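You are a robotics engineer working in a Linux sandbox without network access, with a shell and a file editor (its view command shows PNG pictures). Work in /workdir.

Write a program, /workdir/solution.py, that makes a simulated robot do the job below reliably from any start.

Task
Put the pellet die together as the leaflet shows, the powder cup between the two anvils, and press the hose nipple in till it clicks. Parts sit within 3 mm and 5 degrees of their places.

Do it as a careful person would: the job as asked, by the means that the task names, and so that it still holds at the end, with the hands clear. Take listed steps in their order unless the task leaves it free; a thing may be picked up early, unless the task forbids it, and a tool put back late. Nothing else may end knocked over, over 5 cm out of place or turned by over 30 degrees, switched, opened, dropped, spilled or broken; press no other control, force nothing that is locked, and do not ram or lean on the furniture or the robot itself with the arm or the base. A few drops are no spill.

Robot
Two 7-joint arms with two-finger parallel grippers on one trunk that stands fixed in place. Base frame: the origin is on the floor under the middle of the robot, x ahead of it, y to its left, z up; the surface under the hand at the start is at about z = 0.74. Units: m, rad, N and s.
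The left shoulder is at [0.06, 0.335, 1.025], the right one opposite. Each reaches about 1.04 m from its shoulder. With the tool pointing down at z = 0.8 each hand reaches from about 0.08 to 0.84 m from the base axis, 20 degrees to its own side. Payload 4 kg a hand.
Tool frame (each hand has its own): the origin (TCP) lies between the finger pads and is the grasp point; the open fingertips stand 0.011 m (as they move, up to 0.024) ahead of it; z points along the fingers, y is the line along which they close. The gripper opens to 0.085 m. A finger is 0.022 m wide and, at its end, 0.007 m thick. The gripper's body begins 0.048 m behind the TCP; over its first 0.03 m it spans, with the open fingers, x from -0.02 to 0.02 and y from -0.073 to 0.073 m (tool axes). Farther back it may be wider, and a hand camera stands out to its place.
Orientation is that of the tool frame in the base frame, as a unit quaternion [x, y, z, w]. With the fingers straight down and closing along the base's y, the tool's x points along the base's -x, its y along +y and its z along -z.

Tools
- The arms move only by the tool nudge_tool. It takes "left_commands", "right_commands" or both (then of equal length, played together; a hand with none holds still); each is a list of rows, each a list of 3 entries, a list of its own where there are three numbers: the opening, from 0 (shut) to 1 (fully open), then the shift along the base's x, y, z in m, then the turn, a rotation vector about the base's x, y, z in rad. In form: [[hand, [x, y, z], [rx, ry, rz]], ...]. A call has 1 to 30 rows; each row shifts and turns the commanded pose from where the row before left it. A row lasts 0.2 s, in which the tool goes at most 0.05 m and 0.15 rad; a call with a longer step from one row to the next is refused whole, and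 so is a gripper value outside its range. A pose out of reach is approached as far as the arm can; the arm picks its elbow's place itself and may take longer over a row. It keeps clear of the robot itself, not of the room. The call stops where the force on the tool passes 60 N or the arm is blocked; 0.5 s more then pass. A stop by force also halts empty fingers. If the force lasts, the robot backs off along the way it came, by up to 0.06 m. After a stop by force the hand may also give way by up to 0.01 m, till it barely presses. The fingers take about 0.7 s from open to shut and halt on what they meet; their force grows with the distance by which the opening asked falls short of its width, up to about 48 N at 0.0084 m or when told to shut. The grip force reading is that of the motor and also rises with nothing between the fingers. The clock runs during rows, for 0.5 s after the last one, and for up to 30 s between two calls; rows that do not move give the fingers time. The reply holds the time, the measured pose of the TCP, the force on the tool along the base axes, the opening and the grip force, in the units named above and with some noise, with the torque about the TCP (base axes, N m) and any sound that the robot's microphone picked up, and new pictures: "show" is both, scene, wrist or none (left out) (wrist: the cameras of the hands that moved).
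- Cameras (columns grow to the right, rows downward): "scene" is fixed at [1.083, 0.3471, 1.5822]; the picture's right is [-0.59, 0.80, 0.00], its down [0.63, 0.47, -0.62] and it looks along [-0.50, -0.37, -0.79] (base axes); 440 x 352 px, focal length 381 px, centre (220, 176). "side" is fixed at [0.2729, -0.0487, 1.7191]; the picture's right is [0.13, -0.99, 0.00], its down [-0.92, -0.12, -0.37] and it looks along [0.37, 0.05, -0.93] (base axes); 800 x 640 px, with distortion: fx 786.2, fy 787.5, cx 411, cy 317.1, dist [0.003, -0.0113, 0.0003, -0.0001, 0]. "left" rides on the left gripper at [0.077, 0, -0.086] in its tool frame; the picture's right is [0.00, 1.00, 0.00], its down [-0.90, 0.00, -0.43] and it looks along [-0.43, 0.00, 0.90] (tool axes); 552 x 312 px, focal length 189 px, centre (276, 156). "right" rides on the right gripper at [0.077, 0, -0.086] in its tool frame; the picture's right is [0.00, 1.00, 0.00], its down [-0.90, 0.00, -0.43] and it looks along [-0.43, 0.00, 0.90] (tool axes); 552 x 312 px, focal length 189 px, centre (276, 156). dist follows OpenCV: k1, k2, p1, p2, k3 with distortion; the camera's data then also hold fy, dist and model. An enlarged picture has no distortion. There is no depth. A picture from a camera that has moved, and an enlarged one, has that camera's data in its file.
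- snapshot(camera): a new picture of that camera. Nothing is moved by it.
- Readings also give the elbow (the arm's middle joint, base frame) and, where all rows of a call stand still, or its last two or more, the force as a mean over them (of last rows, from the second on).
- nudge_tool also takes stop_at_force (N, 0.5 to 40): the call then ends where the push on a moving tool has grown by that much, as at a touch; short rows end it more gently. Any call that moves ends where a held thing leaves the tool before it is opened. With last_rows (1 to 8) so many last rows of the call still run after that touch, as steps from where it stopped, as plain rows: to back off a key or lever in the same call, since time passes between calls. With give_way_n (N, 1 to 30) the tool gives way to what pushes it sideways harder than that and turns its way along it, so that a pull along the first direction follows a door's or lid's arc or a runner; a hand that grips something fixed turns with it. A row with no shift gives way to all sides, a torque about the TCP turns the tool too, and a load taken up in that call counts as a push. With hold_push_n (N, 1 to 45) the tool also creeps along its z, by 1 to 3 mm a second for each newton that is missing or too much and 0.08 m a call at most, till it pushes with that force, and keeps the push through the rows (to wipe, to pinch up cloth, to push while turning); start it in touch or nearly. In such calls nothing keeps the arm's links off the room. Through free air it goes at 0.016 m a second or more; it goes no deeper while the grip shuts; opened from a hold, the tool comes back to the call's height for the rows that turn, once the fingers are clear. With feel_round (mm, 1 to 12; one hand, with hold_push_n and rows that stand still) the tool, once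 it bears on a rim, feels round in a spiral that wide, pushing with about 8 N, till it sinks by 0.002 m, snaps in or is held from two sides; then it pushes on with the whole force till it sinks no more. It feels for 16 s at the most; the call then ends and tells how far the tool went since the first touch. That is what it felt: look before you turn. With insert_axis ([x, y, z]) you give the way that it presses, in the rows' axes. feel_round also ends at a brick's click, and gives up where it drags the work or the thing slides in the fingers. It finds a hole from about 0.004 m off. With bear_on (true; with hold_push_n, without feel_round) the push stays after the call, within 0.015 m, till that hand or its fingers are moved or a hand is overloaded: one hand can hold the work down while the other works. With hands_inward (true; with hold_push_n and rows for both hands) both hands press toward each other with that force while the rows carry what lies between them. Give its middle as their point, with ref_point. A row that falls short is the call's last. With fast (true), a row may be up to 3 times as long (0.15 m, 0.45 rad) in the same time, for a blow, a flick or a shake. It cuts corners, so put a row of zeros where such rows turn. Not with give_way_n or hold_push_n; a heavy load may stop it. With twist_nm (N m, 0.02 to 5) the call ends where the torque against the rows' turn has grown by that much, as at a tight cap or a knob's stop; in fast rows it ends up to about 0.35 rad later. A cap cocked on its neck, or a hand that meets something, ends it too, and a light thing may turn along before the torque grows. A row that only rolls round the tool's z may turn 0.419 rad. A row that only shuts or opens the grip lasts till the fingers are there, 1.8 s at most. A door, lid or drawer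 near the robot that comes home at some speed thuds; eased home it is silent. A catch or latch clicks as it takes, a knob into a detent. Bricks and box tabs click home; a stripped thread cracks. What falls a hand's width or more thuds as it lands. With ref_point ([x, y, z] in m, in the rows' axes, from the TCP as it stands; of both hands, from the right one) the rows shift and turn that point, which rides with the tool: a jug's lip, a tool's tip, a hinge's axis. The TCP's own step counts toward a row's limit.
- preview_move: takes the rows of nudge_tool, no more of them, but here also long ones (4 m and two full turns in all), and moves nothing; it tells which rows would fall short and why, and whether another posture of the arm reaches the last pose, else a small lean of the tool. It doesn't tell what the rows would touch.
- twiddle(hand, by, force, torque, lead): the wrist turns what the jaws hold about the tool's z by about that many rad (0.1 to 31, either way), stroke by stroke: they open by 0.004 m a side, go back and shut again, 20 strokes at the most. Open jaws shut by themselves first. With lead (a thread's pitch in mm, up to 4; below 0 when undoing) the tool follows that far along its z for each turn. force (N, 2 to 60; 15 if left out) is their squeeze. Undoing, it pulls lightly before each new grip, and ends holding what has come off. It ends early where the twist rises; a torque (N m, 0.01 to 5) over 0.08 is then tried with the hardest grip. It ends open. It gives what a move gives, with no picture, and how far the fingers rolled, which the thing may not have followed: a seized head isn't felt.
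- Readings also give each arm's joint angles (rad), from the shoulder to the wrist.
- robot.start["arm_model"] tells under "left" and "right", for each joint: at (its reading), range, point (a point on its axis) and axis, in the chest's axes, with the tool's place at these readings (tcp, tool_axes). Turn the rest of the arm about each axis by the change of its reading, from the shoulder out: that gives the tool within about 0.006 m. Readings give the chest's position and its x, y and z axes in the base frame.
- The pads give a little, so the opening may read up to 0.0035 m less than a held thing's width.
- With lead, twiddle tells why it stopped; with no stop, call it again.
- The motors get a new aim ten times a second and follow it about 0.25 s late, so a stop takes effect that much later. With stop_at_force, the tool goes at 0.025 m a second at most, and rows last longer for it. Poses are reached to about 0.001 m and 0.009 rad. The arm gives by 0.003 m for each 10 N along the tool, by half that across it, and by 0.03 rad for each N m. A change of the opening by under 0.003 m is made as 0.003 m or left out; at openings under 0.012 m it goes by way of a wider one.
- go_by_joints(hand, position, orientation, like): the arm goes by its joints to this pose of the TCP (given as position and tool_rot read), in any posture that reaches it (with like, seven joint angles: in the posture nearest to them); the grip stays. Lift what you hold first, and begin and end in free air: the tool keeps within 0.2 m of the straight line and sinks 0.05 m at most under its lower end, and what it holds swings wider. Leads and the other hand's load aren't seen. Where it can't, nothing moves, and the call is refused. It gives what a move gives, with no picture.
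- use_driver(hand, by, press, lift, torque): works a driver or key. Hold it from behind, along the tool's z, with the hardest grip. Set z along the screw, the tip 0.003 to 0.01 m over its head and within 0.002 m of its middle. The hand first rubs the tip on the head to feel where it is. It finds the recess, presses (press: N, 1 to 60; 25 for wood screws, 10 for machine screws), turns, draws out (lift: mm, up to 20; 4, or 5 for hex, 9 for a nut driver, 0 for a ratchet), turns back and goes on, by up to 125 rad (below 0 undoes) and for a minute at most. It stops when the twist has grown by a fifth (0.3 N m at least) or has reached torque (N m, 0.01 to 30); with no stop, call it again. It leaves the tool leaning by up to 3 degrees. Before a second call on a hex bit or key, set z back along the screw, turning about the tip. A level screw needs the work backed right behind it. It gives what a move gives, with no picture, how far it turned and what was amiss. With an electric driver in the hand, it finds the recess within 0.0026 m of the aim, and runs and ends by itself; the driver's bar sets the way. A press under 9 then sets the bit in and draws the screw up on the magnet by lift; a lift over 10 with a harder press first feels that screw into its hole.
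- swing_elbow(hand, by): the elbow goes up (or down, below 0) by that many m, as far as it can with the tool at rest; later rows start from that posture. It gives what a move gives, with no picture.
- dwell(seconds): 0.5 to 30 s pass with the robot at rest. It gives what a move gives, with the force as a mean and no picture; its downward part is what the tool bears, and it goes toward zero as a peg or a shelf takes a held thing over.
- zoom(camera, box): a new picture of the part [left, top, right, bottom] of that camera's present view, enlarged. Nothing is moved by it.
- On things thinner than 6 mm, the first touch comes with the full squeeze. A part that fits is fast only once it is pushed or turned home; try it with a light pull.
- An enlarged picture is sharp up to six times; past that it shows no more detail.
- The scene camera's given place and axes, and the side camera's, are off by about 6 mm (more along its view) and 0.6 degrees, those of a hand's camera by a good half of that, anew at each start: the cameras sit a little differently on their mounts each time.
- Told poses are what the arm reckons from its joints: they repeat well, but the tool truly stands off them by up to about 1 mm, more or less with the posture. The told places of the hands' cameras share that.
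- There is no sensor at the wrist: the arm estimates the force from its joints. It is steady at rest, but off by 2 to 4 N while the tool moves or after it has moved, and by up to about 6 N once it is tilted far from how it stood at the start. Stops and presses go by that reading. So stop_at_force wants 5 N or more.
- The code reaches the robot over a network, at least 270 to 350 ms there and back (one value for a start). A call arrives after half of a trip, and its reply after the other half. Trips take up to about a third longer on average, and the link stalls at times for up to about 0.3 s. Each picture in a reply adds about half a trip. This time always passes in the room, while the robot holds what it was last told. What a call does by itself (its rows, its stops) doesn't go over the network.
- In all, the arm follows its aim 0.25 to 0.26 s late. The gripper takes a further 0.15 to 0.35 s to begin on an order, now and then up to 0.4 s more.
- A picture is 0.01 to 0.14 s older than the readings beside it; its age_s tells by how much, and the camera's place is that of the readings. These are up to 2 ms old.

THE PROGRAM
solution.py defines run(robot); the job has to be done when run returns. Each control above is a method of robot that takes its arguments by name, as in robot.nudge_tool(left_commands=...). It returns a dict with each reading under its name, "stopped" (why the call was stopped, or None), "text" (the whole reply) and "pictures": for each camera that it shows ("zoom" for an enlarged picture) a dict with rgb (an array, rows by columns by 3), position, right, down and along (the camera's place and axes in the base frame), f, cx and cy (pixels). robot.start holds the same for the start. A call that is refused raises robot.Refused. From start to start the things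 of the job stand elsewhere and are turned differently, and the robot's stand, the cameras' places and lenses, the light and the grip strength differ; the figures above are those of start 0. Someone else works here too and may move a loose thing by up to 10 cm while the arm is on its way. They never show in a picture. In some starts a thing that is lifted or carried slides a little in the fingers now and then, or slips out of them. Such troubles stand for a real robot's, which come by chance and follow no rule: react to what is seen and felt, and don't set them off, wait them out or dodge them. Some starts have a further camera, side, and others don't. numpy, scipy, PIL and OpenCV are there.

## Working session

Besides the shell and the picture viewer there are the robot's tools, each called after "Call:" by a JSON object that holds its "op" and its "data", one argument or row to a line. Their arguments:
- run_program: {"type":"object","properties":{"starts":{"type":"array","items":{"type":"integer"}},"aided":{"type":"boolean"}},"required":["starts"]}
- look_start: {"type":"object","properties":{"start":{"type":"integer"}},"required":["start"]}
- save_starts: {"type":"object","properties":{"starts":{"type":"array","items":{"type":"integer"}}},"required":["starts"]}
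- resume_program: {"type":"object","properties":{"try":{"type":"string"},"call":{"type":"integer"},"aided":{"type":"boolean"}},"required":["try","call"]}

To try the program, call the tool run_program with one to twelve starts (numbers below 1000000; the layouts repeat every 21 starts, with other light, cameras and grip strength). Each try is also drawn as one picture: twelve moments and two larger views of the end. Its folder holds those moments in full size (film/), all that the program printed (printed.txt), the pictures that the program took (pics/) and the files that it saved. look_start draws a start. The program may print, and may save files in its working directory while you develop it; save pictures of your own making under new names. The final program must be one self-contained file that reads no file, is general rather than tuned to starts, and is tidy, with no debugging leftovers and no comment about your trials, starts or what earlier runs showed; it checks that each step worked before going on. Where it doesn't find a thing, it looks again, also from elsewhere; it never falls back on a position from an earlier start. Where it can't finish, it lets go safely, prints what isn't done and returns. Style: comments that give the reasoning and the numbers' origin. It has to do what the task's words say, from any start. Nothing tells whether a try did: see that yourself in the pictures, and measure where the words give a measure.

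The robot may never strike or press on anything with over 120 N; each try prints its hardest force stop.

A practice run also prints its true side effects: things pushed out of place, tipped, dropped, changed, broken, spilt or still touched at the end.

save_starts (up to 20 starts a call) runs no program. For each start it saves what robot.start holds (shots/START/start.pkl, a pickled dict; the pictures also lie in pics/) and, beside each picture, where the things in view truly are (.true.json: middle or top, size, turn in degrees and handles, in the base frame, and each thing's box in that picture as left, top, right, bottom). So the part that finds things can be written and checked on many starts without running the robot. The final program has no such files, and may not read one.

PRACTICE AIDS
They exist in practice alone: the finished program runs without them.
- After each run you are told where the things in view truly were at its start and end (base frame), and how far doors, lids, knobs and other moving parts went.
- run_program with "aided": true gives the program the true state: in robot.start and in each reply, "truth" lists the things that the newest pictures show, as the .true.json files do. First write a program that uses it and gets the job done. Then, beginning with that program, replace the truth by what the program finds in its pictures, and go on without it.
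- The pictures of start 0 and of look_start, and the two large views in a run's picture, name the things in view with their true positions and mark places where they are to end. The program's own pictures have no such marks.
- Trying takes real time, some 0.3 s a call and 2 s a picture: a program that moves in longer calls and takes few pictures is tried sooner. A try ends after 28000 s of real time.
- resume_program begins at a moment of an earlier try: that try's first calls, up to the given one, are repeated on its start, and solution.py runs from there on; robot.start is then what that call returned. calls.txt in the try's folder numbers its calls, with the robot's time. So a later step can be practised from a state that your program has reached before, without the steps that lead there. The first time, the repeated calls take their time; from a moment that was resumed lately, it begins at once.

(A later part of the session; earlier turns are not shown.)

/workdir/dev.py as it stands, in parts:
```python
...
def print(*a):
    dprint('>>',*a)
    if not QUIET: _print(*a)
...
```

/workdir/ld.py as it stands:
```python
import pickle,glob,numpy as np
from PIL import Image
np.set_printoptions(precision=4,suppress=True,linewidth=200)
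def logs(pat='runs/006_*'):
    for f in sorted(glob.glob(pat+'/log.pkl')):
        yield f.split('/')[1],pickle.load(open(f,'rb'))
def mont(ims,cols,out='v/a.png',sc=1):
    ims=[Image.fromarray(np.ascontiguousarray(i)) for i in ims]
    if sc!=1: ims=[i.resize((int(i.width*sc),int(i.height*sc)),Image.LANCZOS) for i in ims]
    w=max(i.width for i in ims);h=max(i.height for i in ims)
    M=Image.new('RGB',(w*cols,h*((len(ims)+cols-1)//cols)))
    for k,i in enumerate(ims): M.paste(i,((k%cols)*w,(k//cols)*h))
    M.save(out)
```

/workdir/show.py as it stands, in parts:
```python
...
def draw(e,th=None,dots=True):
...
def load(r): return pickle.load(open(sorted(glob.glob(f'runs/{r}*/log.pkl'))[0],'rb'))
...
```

Call:
{"op": "run_program", "data": {
  "starts": [0,1,2,3],
  "aided": true
}}

```text
start 0: the program ran to its end; ended at 573 s after 337 calls; force stops 0; side effects: none; picture: runs/026_start0/film.png
truly, at the start (base frame, m): die base middle [0.648, 0.042, 0.758], turned -94.0 degrees; base seal middle [0.662, 0.28, 0.756], turned -77.0 degrees; die sleeve middle [0.543, 0.169, 0.769], turned 107.0 degrees; sealing collar middle [0.633, 0.341, 0.751], turned -68.0 degrees; die anvil middle [0.655, -0.158, 0.753], turned -90.0 degrees; die anvil middle [0.715, -0.235, 0.753], turned -90.0 degrees; garnet powder cup middle [0.648, -0.235, 0.752], turned -90.0 degrees; die plunger middle [0.888, -0.215, 0.765], turned 54.0 degrees; hose nipple middle [0.715, -0.16, 0.77], turned -90.0 degrees; sleeve board middle [0.706, 0.323, 0.747], turned -77.0 degrees; anvil board middle [0.71, -0.2, 0.75], turned -90.0 degrees
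truly, at the end (base frame, m): die base middle [0.648, 0.042, 0.758], turned -94.0 degrees; base seal middle [0.649, 0.042, 0.764], turned -105.0 degrees; die sleeve middle [0.648, 0.042, 0.796], turned -65.0 degrees; sealing collar middle [0.649, 0.041, 0.83], turned -96.0 degrees; die anvil middle [0.649, 0.042, 0.809], turned 116.0 degrees; die anvil middle [0.648, 0.042, 0.783], turned -67.0 degrees; garnet powder cup middle [0.649, 0.042, 0.796], turned -77.0 degrees; die plunger middle [0.649, 0.042, 0.841], turned 79.0 degrees; hose nipple middle [0.644, -0.008, 0.773], turned -76.0 degrees; sleeve board middle [0.706, 0.323, 0.747], turned -78.0 degrees; anvil board middle [0.71, -0.2, 0.75], turned -90.0 degrees
Trying again: TEST DROP die sleeve.
  lies [('sleeve', [0.37, 0.412, 0.766], 90)]
Trying again: TEST DROP die anvil.
  lies [('anvil', [0.674, -0.06, 0.747], 0), ('anvil', [0.715, -0.235, 0.753], 0)]
Trying again: TEST DROP powder cup.
  lies [('cup', [0.714, -0.318, 0.746], 0)]

start 1: the program ran to its end; ended at 815 s after 462 calls; force stops 0; side effects: none; picture: runs/026_start1/film.png
truly, at the start (base frame, m): die base middle [0.71, -0.08, 0.758], turned -101.0 degrees; base seal middle [0.7, 0.171, 0.756], turned -77.0 degrees; die sleeve middle [0.827, 0.033, 0.769], turned -129.0 degrees; sealing collar middle [0.771, 0.322, 0.745], turned -11.0 degrees; die anvil middle [0.684, -0.262, 0.753], turned -87.0 degrees; die anvil middle [0.748, -0.336, 0.753], turned -87.0 degrees; garnet powder cup middle [0.681, -0.34, 0.752], turned -87.0 degrees; die plunger middle [0.831, -0.132, 0.765], turned -79.0 degrees; hose nipple middle [0.744, -0.261, 0.77], turned -87.0 degrees; anvil board middle [0.741, -0.301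, 0.75], turned -87.0 degrees
truly, at the end (base frame, m): die base middle [0.71, -0.08, 0.758], turned -101.0 degrees; base seal middle [0.711, -0.08, 0.764], turned -107.0 degrees; die sleeve middle [0.71, -0.08, 0.796], turned -140.0 degrees; sealing collar middle [0.771, 0.322, 0.745], turned -11.0 degrees; die anvil middle [0.647, 0.066, 0.747], turned -24.0 degrees; die anvil middle [0.71, -0.08, 0.783], turned -74.0 degrees; garnet powder cup middle [0.75, -0.288, 0.762], turned -152.0 degrees; die plunger middle [0.831, -0.132, 0.765], turned -79.0 degrees; hose nipple middle [0.701, -0.129, 0.773], turned -76.0 degrees; anvil board middle [0.742, -0.301, 0.75], turned -87.0 degrees; sleeve board middle [0.744, 0.213, 0.747], turned -77.0 degrees
Trying again: TEST DROP die anvil.
  lies [('anvil', [0.647, 0.066, 0.747], 0), ('anvil', [0.748, -0.336, 0.753], 0)]
Trying again: TEST DROP powder cup.
  lies [('cup', [0.749, -0.288, 0.762], 90)]
Trying again: the powder cup is no longer where it was.
  lies [('cup', [0.749, -0.288, 0.762], 90)]
Trying again: the fingers met something beside the powder cup.
  lies [('cup', [0.749, -0.288, 0.762], 90)]
Trying again: the fingers met something beside the powder cup.
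  lies [('cup', [0.749, -0.288, 0.762], 90)]
Trying again: the fingers met something beside the powder cup.
  lies [('cup', [0.749, -0.288, 0.762], 90)]
Trying again: the powder cup is no longer where it was.
  lies [('cup', [0.749, -0.288, 0.762], 90)]
Trying again: the left hand was held up on its way.
  lies [('cup', [0.749, -0.288, 0.762], 90)]
Trying again: the fingers met something beside the powder cup.
  lies [('cup', [0.75, -0.288, 0.762], 90)]
Trying again: the powder cup is no longer where it was.
  lies [('cup', [0.75, -0.288, 0.762], 90)]
Trying again: the powder cup is no longer where it was.
Not finished: the powder cup could not be fitted. Still to be fitted: powder cup, die anvil, die plunger, sealing collar.

start 2: the program ran to its end; ended at 194 s after 103 calls; force stops 0; side effects: none; picture: runs/026_start2/film.png
truly, at the start (base frame, m): die base middle [0.727, 0.058, 0.758], turned -81.0 degrees; base seal middle [0.709, 0.309, 0.756], turned -93.0 degrees; die sleeve middle [0.691, 0.189, 0.769], turned 179.0 degrees; sealing collar middle [0.618, 0.22, 0.745], turned -90.0 degrees; die anvil middle [0.727, -0.101, 0.753], turned 60.0 degrees; die anvil middle [0.77, -0.188, 0.753], turned -91.0 degrees; garnet powder cup middle [0.703, -0.187, 0.752], turned -91.0 degrees; die plunger middle [0.556, -0.034, 0.765], turned -121.0 degrees; hose nipple middle [0.771, -0.113, 0.77], turned -91.0 degrees; anvil board middle [0.765, -0.153, 0.75], turned -91.0 degrees; sleeve board middle [0.763, 0.338, 0.747], turned -93.0 degrees
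truly, at the end (base frame, m): die base middle [0.727, 0.058, 0.758], turned -81.0 degrees; base seal middle [0.709, 0.309, 0.756], turned -93.0 degrees; die sleeve middle [0.691, 0.189, 0.769], turned 179.0 degrees; sealing collar middle [0.618, 0.22, 0.745], turned -90.0 degrees; die anvil middle [0.727, -0.101, 0.753], turned 60.0 degrees; die anvil middle [0.77, -0.188, 0.753], turned -91.0 degrees; garnet powder cup middle [0.703, -0.187, 0.752], turned -91.0 degrees; die plunger middle [0.556, -0.034, 0.765], turned -121.0 degrees; hose nipple middle [0.461, 0.102, 0.748], turned 2.0 degrees; sleeve board middle [0.763, 0.338, 0.747], turned -93.0 degrees; anvil board middle [0.765, -0.153, 0.75], turned -91.0 degrees
Trying again: TEST DROP hose nipple.
  lies [('nipple', [0.664, -0.291, 0.748], 90)]
Trying again: the right hand cannot get up.
Trying again: the right hand was held up on its way.
Trying again: the right hand was held up on its way.
Trying again: the right hand was held up on its way.
Trying again: the right hand was held up on its way.
Trying again: the right hand was held up on its way.
Trying again: the right hand was held up on its way.
Trying again: the right hand was held up on its way.
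Trying again: the right hand was held up on its way.
Not finished: the hose nipple could not be fitted. Still to be fitted: hose nipple, base seal, die sleeve, die anvil, powder cup, die anvil, die plunger, sealing collar.
The hands could not be cleared: the right hand was held up on its way.

start 3: the program ran to its end; ended at 810 s after 445 calls; force stops 0; side effects: none; picture: runs/026_start3/film.png
truly, at the start (base frame, m): die base middle [0.713, 0.034, 0.758], turned -67.0 degrees; base seal middle [0.652, 0.225, 0.756], turned -84.0 degrees; die sleeve middle [0.619, 0.434, 0.769], turned 176.0 degrees; sealing collar middle [0.793, 0.237, 0.751], turned -135.0 degrees; die anvil middle [0.655, -0.158, 0.753], turned -90.0 degrees; die anvil middle [0.715, -0.235, 0.753], turned -90.0 degrees; garnet powder cup middle [0.66, -0.226, 0.752], turned -54.0 degrees; die plunger middle [0.593, -0.032, 0.765], turned 129.0 degrees; hose nipple middle [0.715, -0.16, 0.77], turned -90.0 degrees; sleeve board middle [0.701, 0.262, 0.747], turned -84.0 degrees; anvil board middle [0.71, -0.2, 0.75], turned -90.0 degrees
truly, at the end (base frame, m): die base middle [0.713, 0.034, 0.758], turned -67.0 degrees; base seal middle [0.713, 0.035, 0.764], turned -108.0 degrees; die sleeve middle [0.712, 0.035, 0.796], turned -69.0 degrees; sealing collar middle [0.712, 0.035, 0.83], turned -153.0 degrees; die anvil middle [0.713, 0.034, 0.783], turned -80.0 degrees; die anvil middle [0.713, 0.034, 0.809], turned -70.0 degrees; garnet powder cup middle [0.713, 0.034, 0.796], turned 49.0 degrees; die plunger middle [0.712, 0.035, 0.841], turned 139.0 degrees; hose nipple middle [0.732, -0.012, 0.773], turned 170.0 degrees; sleeve board middle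 [0.7, 0.262, 0.747], turned -84.0 degrees; anvil board middle [0.71, -0.2, 0.75], turned -90.0 degrees
Trying again: TEST DROP hose nipple.
  lies [('nipple', [0.532, -0.068, 0.748], 90)]
Trying again: TEST DROP die sleeve.
  lies [('sleeve', [0.604, 0.256, 0.772], 91)]
Trying again: TEST DROP powder cup.
  lies [('cup', [0.69, -0.167, 0.752], 180)]
```

```bash
cd /workdir; J=1 ./lg 026_start2 | sed -n '/TEST DROP/,$p' | grep -v "MEAS any_pose\|MEAS <list" | head -60 | cut -c1-250
```

```text
>> Trying again: TEST DROP hose nipple.
#32 t60.5 r n11 ask50.0  [0.6855 -0.0128 0.8406] F [1.1 1.0 0.8] o 0.05 g 0.1  J [0.5 0.9 -0.0 1.1 0.1 0.8 -0.3]
#33 MEAS inspect nipple NO sup 0.28 top [0.7343 0.0083 0.8049] d [ 0.6  3.5 11.9] lean 6.3 err [ 72.6 299.3  36.5] tt 90
PEEK 33 []
#34 t62.9 r n3 ask50.0  [0.6855 -0.0128 0.8429] F [1.2 0.7 0.5] o 0.05 g 0.0  J [0.5 0.9 -0.0 1.1 0.1 0.8 -0.3]
#35 MEAS inspect nipple NO sup 0.55 top [0.7357 0.0079 0.8143] d [ 2.   3.1 17.3] lean 2.6 err [ 70.8 299.1  45.9] tt 90
#36 t71.3 r n16 ask50.0  [0.5594 -0.4002 0.9789] F [0.0 1.3 1.7] o 0.05 g 0.0  J [-0.2 0.3 -0.0 1.7 -0.1 0.8 0.2]
#37 t73.7 l n7 ask85.0  [0.5957 0.25 1.0596] F [0.3 -0.5 -0.2] o 0.0851 g 0.1  J [-0.3 0.3 -0.6 1.6 0.4 0.9 -0.5]
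#39 t76.9 l n9 ask85.0  [0.5598 0.4007 0.9794] F [0.4 -1.4 1.1] o 0.0851 g 0.0  J [-0.6 0.4 -0.6 1.7 0.3 0.8 -0.1]
#40 t79.5 r n9 ask85.0  [0.5961 -0.1997 1.0591] F [-0.1 -1.2 2.0] o 0.0848 g 0.0  J [0.3 0.3 -0.0 1.5 0.2 0.9 -0.4]
#42 t83.0 r n10 ask85.0  [0.5602 -0.4004 0.9802] F [0.5 -0.5 0.9] o 0.0848 g 0.1  J [-0.2 0.3 0.0 1.7 -0.1 0.8 0.2]
#43 t85.4 l n8 ask85.0  [0.5078 0.2193 1.0344] F [1.3 0.3 0.3] o 0.0851 g 0.0  J [-0.2 0.4 -0.7 1.6 0.3 1.2 -0.5]
#45 t88.6 l n9 ask85.0  [0.5598 0.3997 0.9802] F [0.8 -0.3 0.5] o 0.0851 g 0.1  J [-0.6 0.4 -0.6 1.7 0.3 0.8 -0.1]
#46 t91.1 r n8 ask85.0  [0.5077 -0.2197 1.0331] F [0.3 -0.5 0.9] o 0.0848 g 0.0  J [0.2 0.3 -0.0 1.6 0.1 1.1 -0.3]
#48 t94.3 r n9 ask85.0  [0.5593 -0.4002 0.9787] F [1.4 1.4 1.1] o 0.0848 g 0.1  J [-0.2 0.3 0.0 1.7 -0.1 0.8 0.2]
#49 t96.5 l n7 ask85.0  [0.5961 0.2495 1.0599] F [0.5 0.4 -0.5] o 0.0851 g 0.0  J [-0.3 0.3 -0.6 1.6 0.4 0.9 -0.5]
#51 ANY hose nipple at [0.9302 0.0969 0.748 ] None [([0.664 -0.291 0.748] 90)]
#52 ANY hose nipple at [ 0.9302 -0.0271  0.748 ] None [([0.664 -0.291 0.748] 90)]
#53 ANY hose nipple at [0.9162 0.2249 0.748 ] None [([0.664 -0.291 0.748] 90)]
#54 ANY hose nipple at [0.9242 0.2969 0.748 ] None [([0.664 -0.291 0.748] 90)]
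#55 ANY hose nipple at [0.7682 0.0069 0.748 ] None [([0.664 -0.291 0.748] 90)]
#56 ANY hose nipple at [0.6882 0.1189 0.748 ] None [([0.664 -0.291 0.748] 90)]
#57 ANY hose nipple at [0.7362 0.1269 0.748 ] None [([0.664 -0.291 0.748] 90)]
#58 ANY hose nipple at [ 0.7002 -0.0051  0.748 ] None [([0.664 -0.291 0.748] 90)]
#59 t114.6 l n9 ask85.0  [0.5595 0.3998 0.9792] F [0.0 0.2 -0.1] o 0.0851 g 0.1  J [-0.6 0.4 -0.6 1.7 0.3 0.8 -0.1]
#60 t117.3 r n9 ask85.0  [0.5963 -0.1998 1.0594] F [1.0 0.1 0.5] o 0.0848 g 0.2  J [0.3 0.3 0.0 1.6 0.2 0.9 -0.4]
#62 MEAS search nipple NO sup 0.46 top [ 0.9465 -0.0852  0.7735] d [  5.9   0.8 -13.5] lean 8.5 err [284.2 203.3   5.2] tt 90
#63 ANY hose nipple at [ 0.9362 -0.0151  0.748 ] None [([0.664 -0.291 0.748] 90)]
#64 ANY hose nipple at [ 0.9342 -0.0691  0.748 ] sup 0.70 mid [ 0.9255 -0.0952  0.7788] lean 15 [([0.664 -0.291 0.748] 90)]
#65 ANY hose nipple at [ 0.6942 -0.0011  0.748 ] None [([0.664 -0.291 0.748] 90)]
#66 ANY hose nipple at [0.7702 0.0089 0.748 ] None [([0.664 -0.291 0.748] 90)]
#67 ANY hose nipple at [0.9262 0.0809 0.748 ] None [([0.664 -0.291 0.748] 90)]
#68 ANY hose nipple at [ 0.6622 -0.2911  0.748 ] sup 0.92 mid [ 0.6638 -0.2914  0.7486] lean 90 [([0.664 -0.291 0.748] 90)]
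#69 ANY hose nipple at [ 0.6642 -0.1331  0.748 ] sup 0.62 mid [ 0.6636 -0.1608  0.7523] lean 14 [([0.664 -0.291 0.748] 90)]
#70 ANY hose nipple at [0.8962 0.0809 0.748 ] None [([0.664 -0.291 0.748] 90)]
>>   lies [('nipple' [0.664 -0.291 0.748] 90)]
PLAN hose nipple right [28. 16.]
#71 t137.0 r n12 ask28.0  [0.6189 -0.318 0.8446] F [0.0 -0.4 0.2] o 0.0284 g 0.0  J [-0.3 0.7 -0.3 1.7 0.1 0.6 0.4]
#72 MEAS aim_at nipple ok sup 0.77 top [ 0.6462 -0.301   0.7484] d [ 0.6 -0.1 -0.1] lean 90.9 err [ 0.3 -0.5  0.7] tt 90
#73 t139.3 r n4 ask28.0  [0.6596 -0.2943 0.7933] F [-0.7 0.3 0.8] o 0.0284 g 0.0  J [-0.2 0.8 -0.3 1.6 0.1 0.5 0.4]
#74 MEAS aim_at nipple ok sup 0.84 top [ 0.6463 -0.3008  0.7485] d [0.2 0.2 0.1] lean 89.9 err [ 0.5 -0.3  0.4] tt 90
#75 t142.4 r n8 ask28.0 {'saf': 8} [0.659 -0.295 0.7684] F [2.1 1.6 0.9] o 0.0284 g 0.1  J [-0.2 0.9 -0.3 1.6 0.1 0.5 0.4]
#76 t144.1 r n1 ask0.0  [0.6592 -0.2947 0.7691] F [2.3 1.4 1.1] o 0.016 g 58.1  J [-0.2 0.9 -0.3 1.6 0.1 0.5 0.4]
#77 t145.6 r n3 ask0.0  [0.66 -0.2942 0.7913] F [1.7 0.4 0.1] o 0.016 g 57.9  J [-0.2 0.8 -0.3 1.6 0.1 0.5 0.4]
#78 t150.4 r n20 ask0.0  [0.4605 0.1133 0.7902] F [0.3 -0.2 0.6] o 0.016 g 58.1  J [0.4 0.9 -0.5 1.5 0.3 0.6 0.6]
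#79 t152.8 r n8 ask0.0 {'saf': 6} [0.4611 0.1137 0.7692] F [1.9 -0.6 1.9] o 0.016 g 57.9  J [0.4 0.9 -0.5 1.5 0.3 0.6 0.6]
#80 t154.4 r n1 ask24.0  [0.4606 0.1137 0.7692] F [1.6 0.0 1.1] o 0.0245 g 0.2  J [0.4 0.9 -0.5 1.5 0.3 0.6 0.6]
#81 t156.3 r n5 ask24.0  [0.4606 0.1135 0.8099] F [-1.2 -1.6 -1.6] o 0.0245 g 0.2  J [0.4 0.9 -0.5 1.5 0.3 0.7 0.6]
#82 t158.5 r n7 ask28.0  [0.4631 0.1267 0.8434] F [0.8 0.2 -1.4] o 0.0284 g 0.2  J [0.0 1.0 -0.9 1.8 0.2 0.2 0.9]
#83 MEAS aim_at nipple ok sup 0.77 top [0.4602 0.0988 0.748 ] d [-0.3 -0.7 -0.1] lean 89.6 err [ 0.1 -0.7 -0.1] tt 90
#84 t161.0 r n5 ask28.0  [0.4605 0.1038 0.7861] F [-0.2 2.8 -2.4] o 0.0284 g 0.1  J [-0.2 1.4 -1.1 1.9 0.4 0.0 1.1]
#85 MEAS aim_at nipple ok sup 0.66 top [0.4603 0.0986 0.7472] d [ 0.1 -0.2 -0.8] lean 89.8 err [ 0.2 -0.9 -0.9] tt 90
#86 t165.1 r n8 ask28.0 {'saf': 8} [0.4605 0.1037 0.762] F [0.0 1.4 -2.7] o 0.0284 g 0.0  J [-0.2 1.5 -1.0 1.8 0.4 -0.0 1.2]
#87 t166.7 r n1 ask0.0  [0.4605 0.1037 0.7622] F [0.2 1.4 -2.6] o 0.0157 g 57.7  J [-0.2 1.5 -1.0 1.8 0.4 -0.0 1.2]
#88 t168.1 r n3 ask0.0  [0.4606 0.1039 0.7847] F [-1.4 1.7 -3.2] o 0.0157 g 57.4  J [-0.2 1.4 -1.1 1.9 0.4 0.0 1.1]
#89 t175.2 r n13 ask0.0  [0.4597 0.133 0.797] F [-0.9 1.3 0.3] o 0.016 g 57.2  J [1.0 1.5 0.8 0.1 -0.5 2.0 0.7]
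#90 t178.1 r n8 ask0.0 {'saf': 6} [0.4595 0.134 0.7756] F [-1.4 -0.1 1.7] o 0.016 g 57.9  J [1.0 1.5 1.1 0.0 -0.8 2.0 0.7]
#91 t179.5 r n1 ask24.0  [0.4595 0.1341 0.7758] F [-1.3 -0.4 2.4] o 0.0245 g 0.1  J [1.0 1.5 1.1 0.0 -0.8 2.0 0.7]
#92 t181.8 r n4 ask24.0  [0.4587 0.1335 0.8059] F [-1.3 0.9 1.9] o 0.0245 g 0.1 right hand out of reach approached as far as the arm can: row 4 (row 4: joint 4 6 at its end (1 is at the shoulder); short by 0.01 m and 0.0 rad) J [1.0 1.5 1.1 0.0 -0.8 
#93 t182.9 r n1 ask24.0  [0.4585 0.1334 0.8057] F [-1.4 1.0 1.9] o 0.0245 g 0.0 right hand out of reach approached as far as the arm can: row 1 (row 1: joint 4 6 at its end (1 is at the shoulder); short by 0.01 m and 0.0 rad) J [1.0 1.5 1.1 0.0 -0.8 
```

```bash
cd /workdir && ./lg 026_start1 | sed -n '/TEST DROP powder/,$p' | grep  "ANY\|PLAN\|aim_at\|saf\|>>" | head -50 | cut -c1-220; for s in 0 1 2 3; do grep ANY runs/026_start$s/log.txt | grep -v None | awk '{printf "%s:%s ", $4, $0~/sup/ ? substr($0,index($0,"sup")+4,4) : ""}'; echo; done
```

```text
>> Trying again: TEST DROP powder cup.
#183 ANY powder cup at [ 0.7133 -0.0135  0.756 ] None [([0.749 -0.288 0.762] 90)]
#184 ANY powder cup at [0.9433 0.1925 0.756 ] sup 0.67 mid [0.9475 0.1754 0.7546] lean 93 [([0.749 -0.288 0.762] 90)]
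#185 ANY powder cup at [ 0.9433 -0.0295  0.756 ] None [([0.749 -0.288 0.762] 90)]
#186 ANY powder cup at [ 0.9433 -0.0055  0.756 ] None [([0.749 -0.288 0.762] 90)]
#187 ANY powder cup at [0.9473 0.1145 0.756 ] sup 0.60 mid [0.954  0.1138 0.7615] lean 78 [([0.749 -0.288 0.762] 90)]
#188 ANY powder cup at [0.7393 0.2945 0.756 ] sup 0.59 mid [0.7625 0.3167 0.7654] lean 23 [([0.749 -0.288 0.762] 90)]
#189 ANY powder cup at [0.6453 0.1905 0.756 ] sup 0.86 mid [0.6513 0.1738 0.7595] lean 90 [([0.749 -0.288 0.762] 90)]
#190 ANY powder cup at [0.7453 0.3345 0.756 ] sup 0.76 mid [0.7731 0.3212 0.7498] lean 24 [([0.749 -0.288 0.762] 90)]
>>   lies [('cup' [0.749 -0.288 0.762] 90)]
PLAN powder cup left [13. 16.]
#192 MEAS aim_at cup ok sup 0.71 top [0.6456 0.1698 0.7497] d [ 0.2 -2.6 -9.7] lean 91.4 err [-97.6 459.2 -12.1] tt 90
#194 MEAS aim_at cup NO sup 0.46 top [0.6587 0.1728 0.7476] d [13.2  3.  -2.1] lean 98.5 err [-96.1 459.6 -13.5] tt 90
>> Trying again: the powder cup is no longer where it was.
#212 ANY powder cup at [ 0.7103 -0.0132  0.756 ] sup 0.58 mid [ 0.6946 -0.0209  0.7609] lean 59 [([0.749 -0.288 0.762] 90)]
#213 ANY powder cup at [0.9423 0.1928 0.756 ] sup 0.68 mid [0.9403 0.1769 0.7642] lean 93 [([0.749 -0.288 0.762] 90)]
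#214 ANY powder cup at [ 0.9423 -0.0292  0.756 ] sup 0.55 mid [0.9316 0.0063 0.7765] lean 134 [([0.749 -0.288 0.762] 90)]
#215 ANY powder cup at [0.9463 0.1148 0.756 ] sup 0.65 mid [0.9487 0.1116 0.7736] lean 44 [([0.749 -0.288 0.762] 90)]
#216 ANY powder cup at [0.7403 0.2948 0.756 ] sup 0.62 mid [0.765  0.3155 0.7674] lean 6 [([0.749 -0.288 0.762] 90)]
#217 ANY powder cup at [0.9203 0.1368 0.756 ] sup 0.59 mid [0.9235 0.1609 0.7787] lean 124 [([0.749 -0.288 0.762] 90)]
#218 ANY powder cup at [0.6503 0.1688 0.756 ] sup 0.87 mid [0.6512 0.1736 0.759 ] lean 90 [([0.749 -0.288 0.762] 90)]
#219 ANY powder cup at [0.6423 0.2128 0.756 ] sup 0.91 mid [0.6433 0.208  0.7569] lean 91 [([0.749 -0.288 0.762] 90)]
>>   lies [('cup' [0.749 -0.288 0.762] 90)]
PLAN powder cup left [13. 16.]
#221 MEAS aim_at cup ok sup 0.71 top [0.6384 0.2012 0.7429] d [  0.9  -5.5 -13.9] lean 91.2 err [-104.8  490.6  -18.9] tt 90
#223 MEAS aim_at cup ok sup 0.61 top [0.634  0.1984 0.7305] d [ -4.4  -2.8 -12.4] lean 75.4 err [-109.4  487.7  -33. ] tt 90
#224 t369.4 l n18 ask44.0 {'saf': 8} [0.6378 0.1988 0.7686] F [-0.4 -0.6 -2.0] o 0.0444 g 0.1 stopped in row 13 (left hand): FORCE
>> Trying again: the fingers met something beside the powder cup.
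#242 ANY powder cup at [ 0.7108 -0.0122  0.756 ] None [([0.749 -0.288 0.762] 90)]
#243 ANY powder cup at [0.9408 0.1918 0.756 ] sup 0.68 mid [0.9435 0.1747 0.7595] lean 75 [([0.749 -0.288 0.762] 90)]
#244 ANY powder cup at [ 0.9408 -0.0182  0.756 ] sup 0.59 mid [0.9294 0.0078 0.7791] lean 46 [([0.749 -0.288 0.762] 90)]
#245 ANY powder cup at [0.9448 0.1158 0.756 ] sup 0.74 mid [0.9451 0.1276 0.7621] lean 51 [([0.749 -0.288 0.762] 90)]
#246 ANY powder cup at [0.7408 0.2938 0.756 ] sup 0.73 mid [0.7617 0.3151 0.775 ] lean 0 [([0.749 -0.288 0.762] 90)]
#247 ANY powder cup at [0.9208 0.1538 0.756 ] sup 0.56 mid [0.9387 0.1564 0.7584] lean 127 [([0.749 -0.288 0.762] 90)]
#248 ANY powder cup at [0.6408 0.2138 0.756 ] sup 0.90 mid [0.6437 0.2082 0.7619] lean 91 [([0.749 -0.288 0.762] 90)]
#249 ANY powder cup at [0.6468 0.1898 0.756 ] sup 0.86 mid [0.6518 0.1732 0.7588] lean 91 [([0.749 -0.288 0.762] 90)]
>>   lies [('cup' [0.749 -0.288 0.762] 90)]
PLAN powder cup left [-77.  16.]
#251 MEAS aim_at cup ok sup 0.70 top [0.639  0.2002 0.7433] d [  1.2  -6.6 -18.5] lean 91.1 err [-104.2  489.5  -18.6] tt 90
#253 MEAS aim_at cup ok sup 0.69 top [0.6399 0.1979 0.7375] d [ 1.  -2.2 -5.8] lean 92.6 err [-103.2  487.3  -24.2] tt 90
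#254 t425.6 l n15 ask24.0 {'saf': 8} [0.6452 0.205 0.7722] F [-0.1 -0.5 0.3] o 0.024 g 0.1 stopped in row 12 (left hand): FORCE
>> Trying again: the fingers met something beside the powder cup.
#272 ANY powder cup at [ 0.7122 -0.0137  0.756 ] None [([0.749 -0.288 0.762] 90)]
#273 ANY powder cup at [0.9422 0.1923 0.756 ] sup 0.70 mid [0.947  0.1751 0.7548] lean 79 [([0.749 -0.288 0.762] 90)]
#274 ANY powder cup at [ 0.9402 -0.0197  0.756 ] None [([0.749 -0.288 0.762] 90)]
#275 ANY powder cup at [0.9442 0.1163 0.756 ] sup 0.71 mid [0.9466 0.1268 0.7602] lean 51 [([0.749 -0.288 0.762] 90)]
#276 ANY powder cup at [0.7402 0.2943 0.756 ] sup 0.74 mid [0.7616 0.3149 0.7752] lean 0 [([0.749 -0.288 0.762] 90)]
#277 ANY powder cup at [0.9202 0.1383 0.756 ] sup 0.58 mid [0.9361 0.1577 0.7624] lean 126 [([0.749 -0.288 0.762] 90)]
#278 ANY powder cup at [0.6422 0.2083 0.756 ] sup 0.93 mid [0.6437 0.2081 0.7629] lean 91 [([0.749 -0.288 0.762] 90)]
#279 ANY powder cup at [0.6522 0.1703 0.756 ] sup 0.87 mid [0.6518 0.1732 0.7594] lean 91 [([0.749 -0.288 0.762] 90)]
sleeve:0.59 sleeve:0.99 
cup:0.67 cup:0.60 cup:0.59 cup:0.86 cup:0.76 cup:0.58 cup:0.68 cup:0.55 cup:0.65 cup:0.62 cup:0.59 cup:0.87 cup:0.91 cup:0.68 cup:0.59 cup:0.74 cup:0.73 cup:0.56 cup:0.90 cup:0.86 cup:0.70 cup:0.71 cup:0.74 cup:0.58 cup:0.93 cup:0.87 cup:0.58 cup:0.76 cup:0.63 cup:0.64 cup:0.58 cup:0.91 cup:0.56 cup:0.73 cup:0.64 cup:0.69 cup:0.56 cup:0.92 cup:0.71 cup:0.55 cup:0.68 cup:0.67 cup:0.60 cup:0.92 cup:0.57 cup:0.66 cup:0.60 cup:0.60 cup:0.93 cup:0.58 cup:0.75 cup:0.57 cup:0.72 cup:0.88 cup:0.56 cup:0.92 cup:0.70 cup:0.64 cup:0.72 cup:0.91 cup:0.87 cup:0.70 cup:0.60 cup:0.56 cup:0.59 cup:0.94 cup:0.66 
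nipple:0.70 nipple:0.92 nipple:0.62 
nipple:0.55 nipple:0.68 nipple:0.65 nipple:0.92 sleeve:0.87 cup:0.59 cup:0.63 cup:0.56 cup:0.79 
```

```bash
cd /workdir && cat > sany.py <<'E'
from show import *
ims=[]
for a in sys.argv[1:]:
    r,c=a.split(':'); L=load(r); cs=[int(x) for x in c.split(',')]
    ims+=[draw(e) for e in L if e['call'] in cs and e['tag'] in('any','wide')]
mont(ims,4,'v/a.png',0.7)
E
python sany.py 026_start1:181,182,184,189,190,219,245,246 026_start2:50,51,53,64,69; grep ANY runs/026_start3/log.txt | grep cup | cut -c1-150
```

```text
  #311 ANY powder cup at [0.9131 0.0124 0.756 ] None [([0.69, -0.167, 0.752], 180)]
  #312 ANY powder cup at [0.8911 0.1484 0.756 ] None [([0.69, -0.167, 0.752], 180)]
  #313 ANY powder cup at [0.8951 0.2224 0.756 ] sup 0.59 mid [0.8687 0.2049 0.7661] lean 77 [([0.69, -0.167, 0.752], 180)]
  #314 ANY powder cup at [0.7091 0.1104 0.756 ] None [([0.69, -0.167, 0.752], 180)]
  #315 ANY powder cup at [0.6671 0.0944 0.756 ] None [([0.69, -0.167, 0.752], 180)]
  #316 ANY powder cup at [0.7011 0.0684 0.756 ] None [([0.69, -0.167, 0.752], 180)]
  #317 ANY powder cup at [ 0.6871 -0.0096  0.756 ] None [([0.69, -0.167, 0.752], 180)]
  #318 ANY powder cup at [0.7631 0.0164 0.756 ] None [([0.69, -0.167, 0.752], 180)]
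  #322 ANY powder cup at [ 0.921  -0.0903  0.756 ] sup 0.63 mid [ 0.9462 -0.1116  0.7525] lean 47 [([0.69, -0.167, 0.752], 180)]
  #323 ANY powder cup at [ 0.925  -0.1523  0.756 ] None [([0.69, -0.167, 0.752], 180)]
  #324 ANY powder cup at [0.667  0.0717 0.756 ] None [([0.69, -0.167, 0.752], 180)]
  #325 ANY powder cup at [0.911  0.0197 0.756 ] sup 0.56 mid [0.8984 0.0287 0.7624] lean 64 [([0.69, -0.167, 0.752], 180)]
  #326 ANY powder cup at [0.919  0.0617 0.756 ] None [([0.69, -0.167, 0.752], 180)]
  #327 ANY powder cup at [ 0.697  -0.0323  0.756 ] None [([0.69, -0.167, 0.752], 180)]
  #328 ANY powder cup at [ 0.767  -0.0043  0.756 ] None [([0.69, -0.167, 0.752], 180)]
  #329 ANY powder cup at [ 0.693  -0.1683  0.756 ] sup 0.79 mid [ 0.6916 -0.1666  0.7512] lean 2 [([0.69, -0.167, 0.752], 180)]
```

View /workdir/v/a.png

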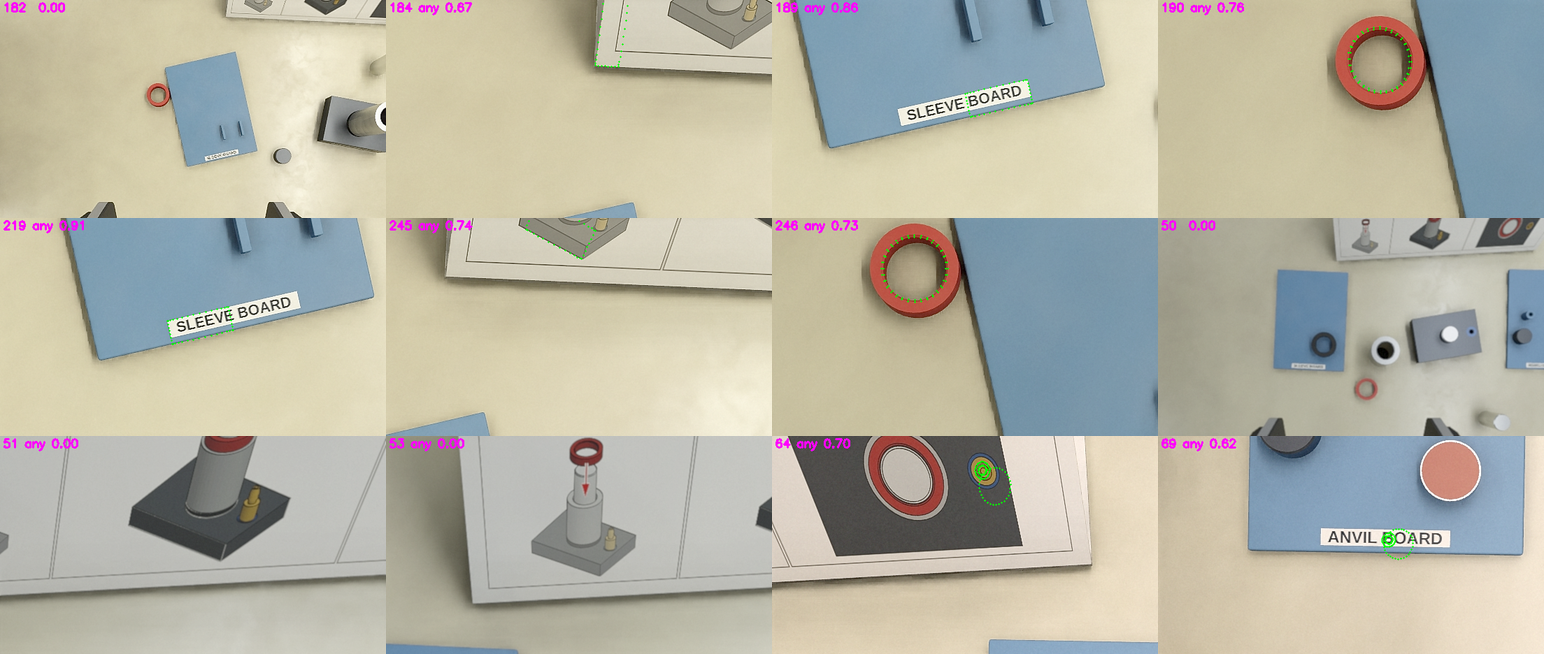

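```bash
cd /workdir && tail -22 runs/026_start2/log.txt | cut -c1-420 | head -9; grep -h "held up" -B2 runs/026_start1/log.txt | cut -c1-400; python - <<'E'
import pickle,numpy as np
s=pickle.load(open('shots/0/start.pkl','rb')); print(s['arm_model']['right']['range'])
E
for s in 0 3; do J=1 ./lg 026_start$s | grep -A14 "PLAN" | grep -v "MEAS\|PEEK" | awk '/0\.4[56][0-9]* / {print}' | cut -c1-150 | head -20; echo; done
```

```text
  #93 t182.9 nudge r n1 ask24.0  [0.4585, 0.1334, 0.8057] F [-1.4, 1.0, 1.9] o 0.0245 g 0.0 right hand out of reach, approached as far as the arm can: row 1 (row 1: joint 4, 6 at its end (1 is at the shoulder); short by 0.01 m and 0.0 rad) J [1.0, 1.5, 1.1, 0.0, -0.8, 2.1, 0.7]
  #94 t184.0 nudge r n2 ask24.0  [0.4586, 0.1334, 0.8058] F [-1.4, 0.9, 1.9] o 0.0245 g 0.0 right hand out of reach, approached as far as the arm can: row 1 (row 1: joint 4, 6 at its end (1 is at the shoulder); short by 0.005 m and 0.0 rad) J [1.0, 1.5, 1.1, 0.0, -0.8, 2.1, 0.7]
>> Trying again: the right hand cannot get up.
  #95 t185.6 nudge r n14 ask50.0  [0.4585, 0.1335, 0.8058] F [-1.4, 0.9, 1.8] o 0.0504 g 0.2 right hand out of reach, approached as far as the arm can: row 1 (row 1: joint 4, 6 at its end (1 is at the shoulder); short by 0.019 m and 0.0 rad) J [1.0, 1.5, 1.1, 0.0, -0.8, 2.1, 0.7]
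>> Trying again: the right hand was held up on its way.
  #96 t186.6 nudge r n14 ask50.0  [0.4586, 0.1334, 0.8058] F [-1.3, 0.9, 1.8] o 0.0504 g 0.0 right hand out of reach, approached as far as the arm can: row 1 (row 1: joint 4, 6 at its end (1 is at the shoulder); short by 0.018 m and 0.0 rad) J [1.0, 1.5, 1.1, 0.0, -0.8, 2.1, 0.7]
>> Trying again: the right hand was held up on its way.
  #97 t187.7 nudge r n14 ask50.0  [0.4585, 0.1335, 0.8058] F [-1.3, 0.9, 1.8] o 0.0504 g 0.1 right hand out of reach, approached as far as the arm can: row 1 (row 1: joint 4, 6 at its end (1 is at the shoulder); short by 0.018 m and 0.0 rad) J [1.0, 1.5, 1.1, 0.0, -0.8, 2.1, 0.7]
>> Trying again: the right hand was held up on its way.
PLAN powder cup left [-10.  40.]
  #339 t579.4 nudge l n19 ask24.0  [0.9287, 0.1802, 1.0591] F [0.4, -1.5, -1.1] o 0.0236 g 0.0 left hand out of reach, approached as far as the arm can: row 12 (row 12: joint 4 at its end (1 is at the shoulder); short by 0.012 m and 0.0 rad) J [0.2, 1.2, 0.0, 0.0, -0.0, 1.2, 0.0]
>> Trying again: the left hand was held up on its way.
[[-3.05433, 3.05433], [-2.19911, 2.19911], [-3.05433, 3.05433], [0.03491, 2.53073], [-3.05433, 3.05433], [-2.04204, 2.04204], [-3.05433, 3.05433]]
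#152 t264.2 l n24 ask40.0  [0.4607 0.002 0.7964] F [4.4 -0.4 -4.8] o 0.0516 g 47.9  J [-0.1 1.0 -1.0 1.7 1.0 0.8 0.2]
#153 t266.8 l n8 ask40.0 {'saf': 6} [0.4607 0.0032 0.7746] F [3.1 0.2 -6.0] o 0.0516 g 48.1  J [-0.0 1.0 -1.0 1.8 1.0 0.7 0.2]
#154 t268.8 l n1 ask60.0  [0.4606 0.0033 0.7746] F [3.8 -0.3 -0.7] o 0.06 g 0.1  J [-0.0 1.0 -1.0 1.8 1.0 0.7 0.2]
#155 t270.5 l n4 ask60.0  [0.4612 0.0039 0.8153] F [2.6 -1.2 -0.3] o 0.06 g 0.0  J [-0.1 1.0 -1.1 1.7 0.9 0.8 0.3]
#156 t272.6 l n6 ask64.0  [0.459 -0.001 0.8401] F [3.1 -1.8 -1.9] o 0.064 g 0.1  J [-0.4 1.2 -1.2 1.9 1.0 0.4 0.4]
#158 t275.7 l n4 ask64.0  [0.4577 0.0076 0.8275] F [1.6 -1.3 -1.7] o 0.064 g 0.1  J [-0.6 1.5 -1.3 2.0 1.0 0.3 0.6]
#169 t299.6 l n3 ask64.0  [0.4579 0.0002 0.8286] F [1.9 -1.4 2.6] o 0.0648 g 0.2  J [0.3 0.7 -0.6 1.9 0.8 0.6 -0.7]
#171 t303.4 l n11 ask64.0 {'saf': 8} [0.4572 0.0002 0.7954] F [3.6 -2.2 1.4] o 0.0648 g 0.0  J [0.3 0.7 -0.5 1.9 0.9 0.5 -0.8]
#172 t305.3 l n1 ask40.0  [0.4577 0.0006 0.7958] F [3.0 -1.6 1.9] o 0.0516 g 47.7  J [0.3 0.7 -0.5 1.9 0.9 0.5 -0.8]
#173 t306.7 l n3 ask40.0  [0.4578 0.0011 0.8172] F [1.8 -1.1 -5.9] o 0.0516 g 47.9  J [0.3 0.7 -0.6 1.9 0.9 0.5 -0.8]

#94 t176.7 l n16 ask0.0  [0.4603 0.0666 0.7904] F [-2.9 0.0 -0.5] o 0.0159 g 51.7  J [-0.2 1.0 -1.0 1.9 1.0 0.7 0.3]
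#95 t179.1 l n8 ask0.0 {'saf': 6} [0.4604 0.0661 0.7688] F [-2.0 0.7 0.9] o 0.0159 g 52.1  J [-0.2 1.0 -1.0 1.9 1.0 0.6 0.3]
#96 t180.5 l n1 ask24.0  [0.4607 0.0661 0.7691] F [-2.0 0.7 1.2] o 0.0244 g 0.0  J [-0.2 1.0 -1.0 1.9 1.0 0.6 0.3]
#97 t182.4 l n5 ask24.0  [0.461 0.0663 0.81] F [-1.7 -0.3 0.5] o 0.0244 g 0.0  J [-0.2 1.0 -1.1 1.8 0.9 0.7 0.3]
#99 t192.3 r n21 ask28.0  [0.4584 0.062 0.8427] F [-0.9 0.4 -0.6] o 0.0284 g 0.0  J [-0.0 0.9 -0.7 1.9 -0.8 0.3 2.0]
#113 t223.3 l n3 ask28.0  [0.4566 0.0601 0.8139] F [-1.4 0.3 -1.0] o 0.0284 g 0.1  J [0.1 0.7 -0.7 2.0 1.0 0.5 -0.9]
#115 t227.2 l n12 ask28.0 {'saf': 8} [0.4562 0.0602 0.7805] F [-1.5 0.4 0.3] o 0.0284 g 0.1  J [0.2 0.7 -0.5 2.0 1.1 0.4 -1.0]
#116 t228.8 l n1 ask0.0  [0.4565 0.0604 0.7809] F [-1.2 0.1 1.2] o 0.0157 g 52.1  J [0.2 0.7 -0.5 2.0 1.1 0.4 -1.0]
#117 t230.2 l n3 ask0.0  [0.4564 0.0606 0.8032] F [-2.5 0.7 -1.0] o 0.0157 g 52.1  J [0.2 0.7 -0.6 2.0 1.1 0.4 -1.0]
#227 t420.1 l n21 ask40.0  [0.4609 0.062 0.7975] F [-2.1 0.4 -4.9] o 0.0508 g 51.7  J [-0.1 0.9 -0.8 1.8 0.7 0.6 0.5]
#228 t422.6 l n8 ask40.0 {'saf': 6} [0.4599 0.0622 0.775] F [-2.0 1.4 -6.8] o 0.0508 g 51.9  J [-0.1 0.9 -0.8 1.9 0.7 0.5 0.5]
#229 t424.0 l n1 ask60.0  [0.46 0.0623 0.7752] F [-2.0 0.8 -1.5] o 0.0603 g 0.0  J [-0.1 0.9 -0.8 1.9 0.7 0.5 0.5]
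#230 t425.7 l n4 ask60.0  [0.4603 0.0624 0.8156] F [-1.8 -0.5 -0.7] o 0.0603 g 0.0  J [-0.1 0.8 -0.9 1.8 0.6 0.6 0.5]
#232 t435.6 r n21 ask64.0  [0.4568 0.0623 0.8384] F [-0.1 0.0 0.6] o 0.0644 g 0.1  J [0.4 0.7 0.0 1.9 -1.4 0.7 2.4]
#246 t467.7 l n3 ask64.0  [0.4593 0.0574 0.8288] F [-0.9 0.9 -0.4] o 0.0644 g 0.1  J [0.2 0.6 -0.5 2.0 0.8 0.4 -0.7]
#248 t471.5 l n12 ask64.0 {'saf': 8} [0.4589 0.0576 0.7946] F [-2.9 0.4 -0.2] o 0.0644 g 0.2  J [0.3 0.7 -0.4 2.0 0.8 0.3 -0.8]
#249 t473.1 l n1 ask40.0  [0.4588 0.0576 0.7946] F [-3.3 0.9 1.6] o 0.0519 g 51.7  J [0.3 0.7 -0.4 2.0 0.8 0.3 -0.8]
#250 t474.6 l n3 ask40.0  [0.4592 0.0578 0.8175] F [-2.5 0.7 -5.8] o 0.0519 g 51.9  J [0.3 0.6 -0.5 2.0 0.8 0.4 -0.7]
#337 t625.5 r n17 ask28.5  [0.4594 0.0565 0.7888] F [0.0 0.1 0.4] o 0.0316 g 19.8  J [1.1 0.9 0.7 1.7 -1.1 0.9 1.8]
#338 t627.9 r n8 ask28.5 {'saf': 6} [0.4589 0.0571 0.7676] F [0.1 0.9 0.1] o 0.0316 g 19.5  J [1.0 0.9 0.7 1.7 -1.2 0.9 1.8]
```

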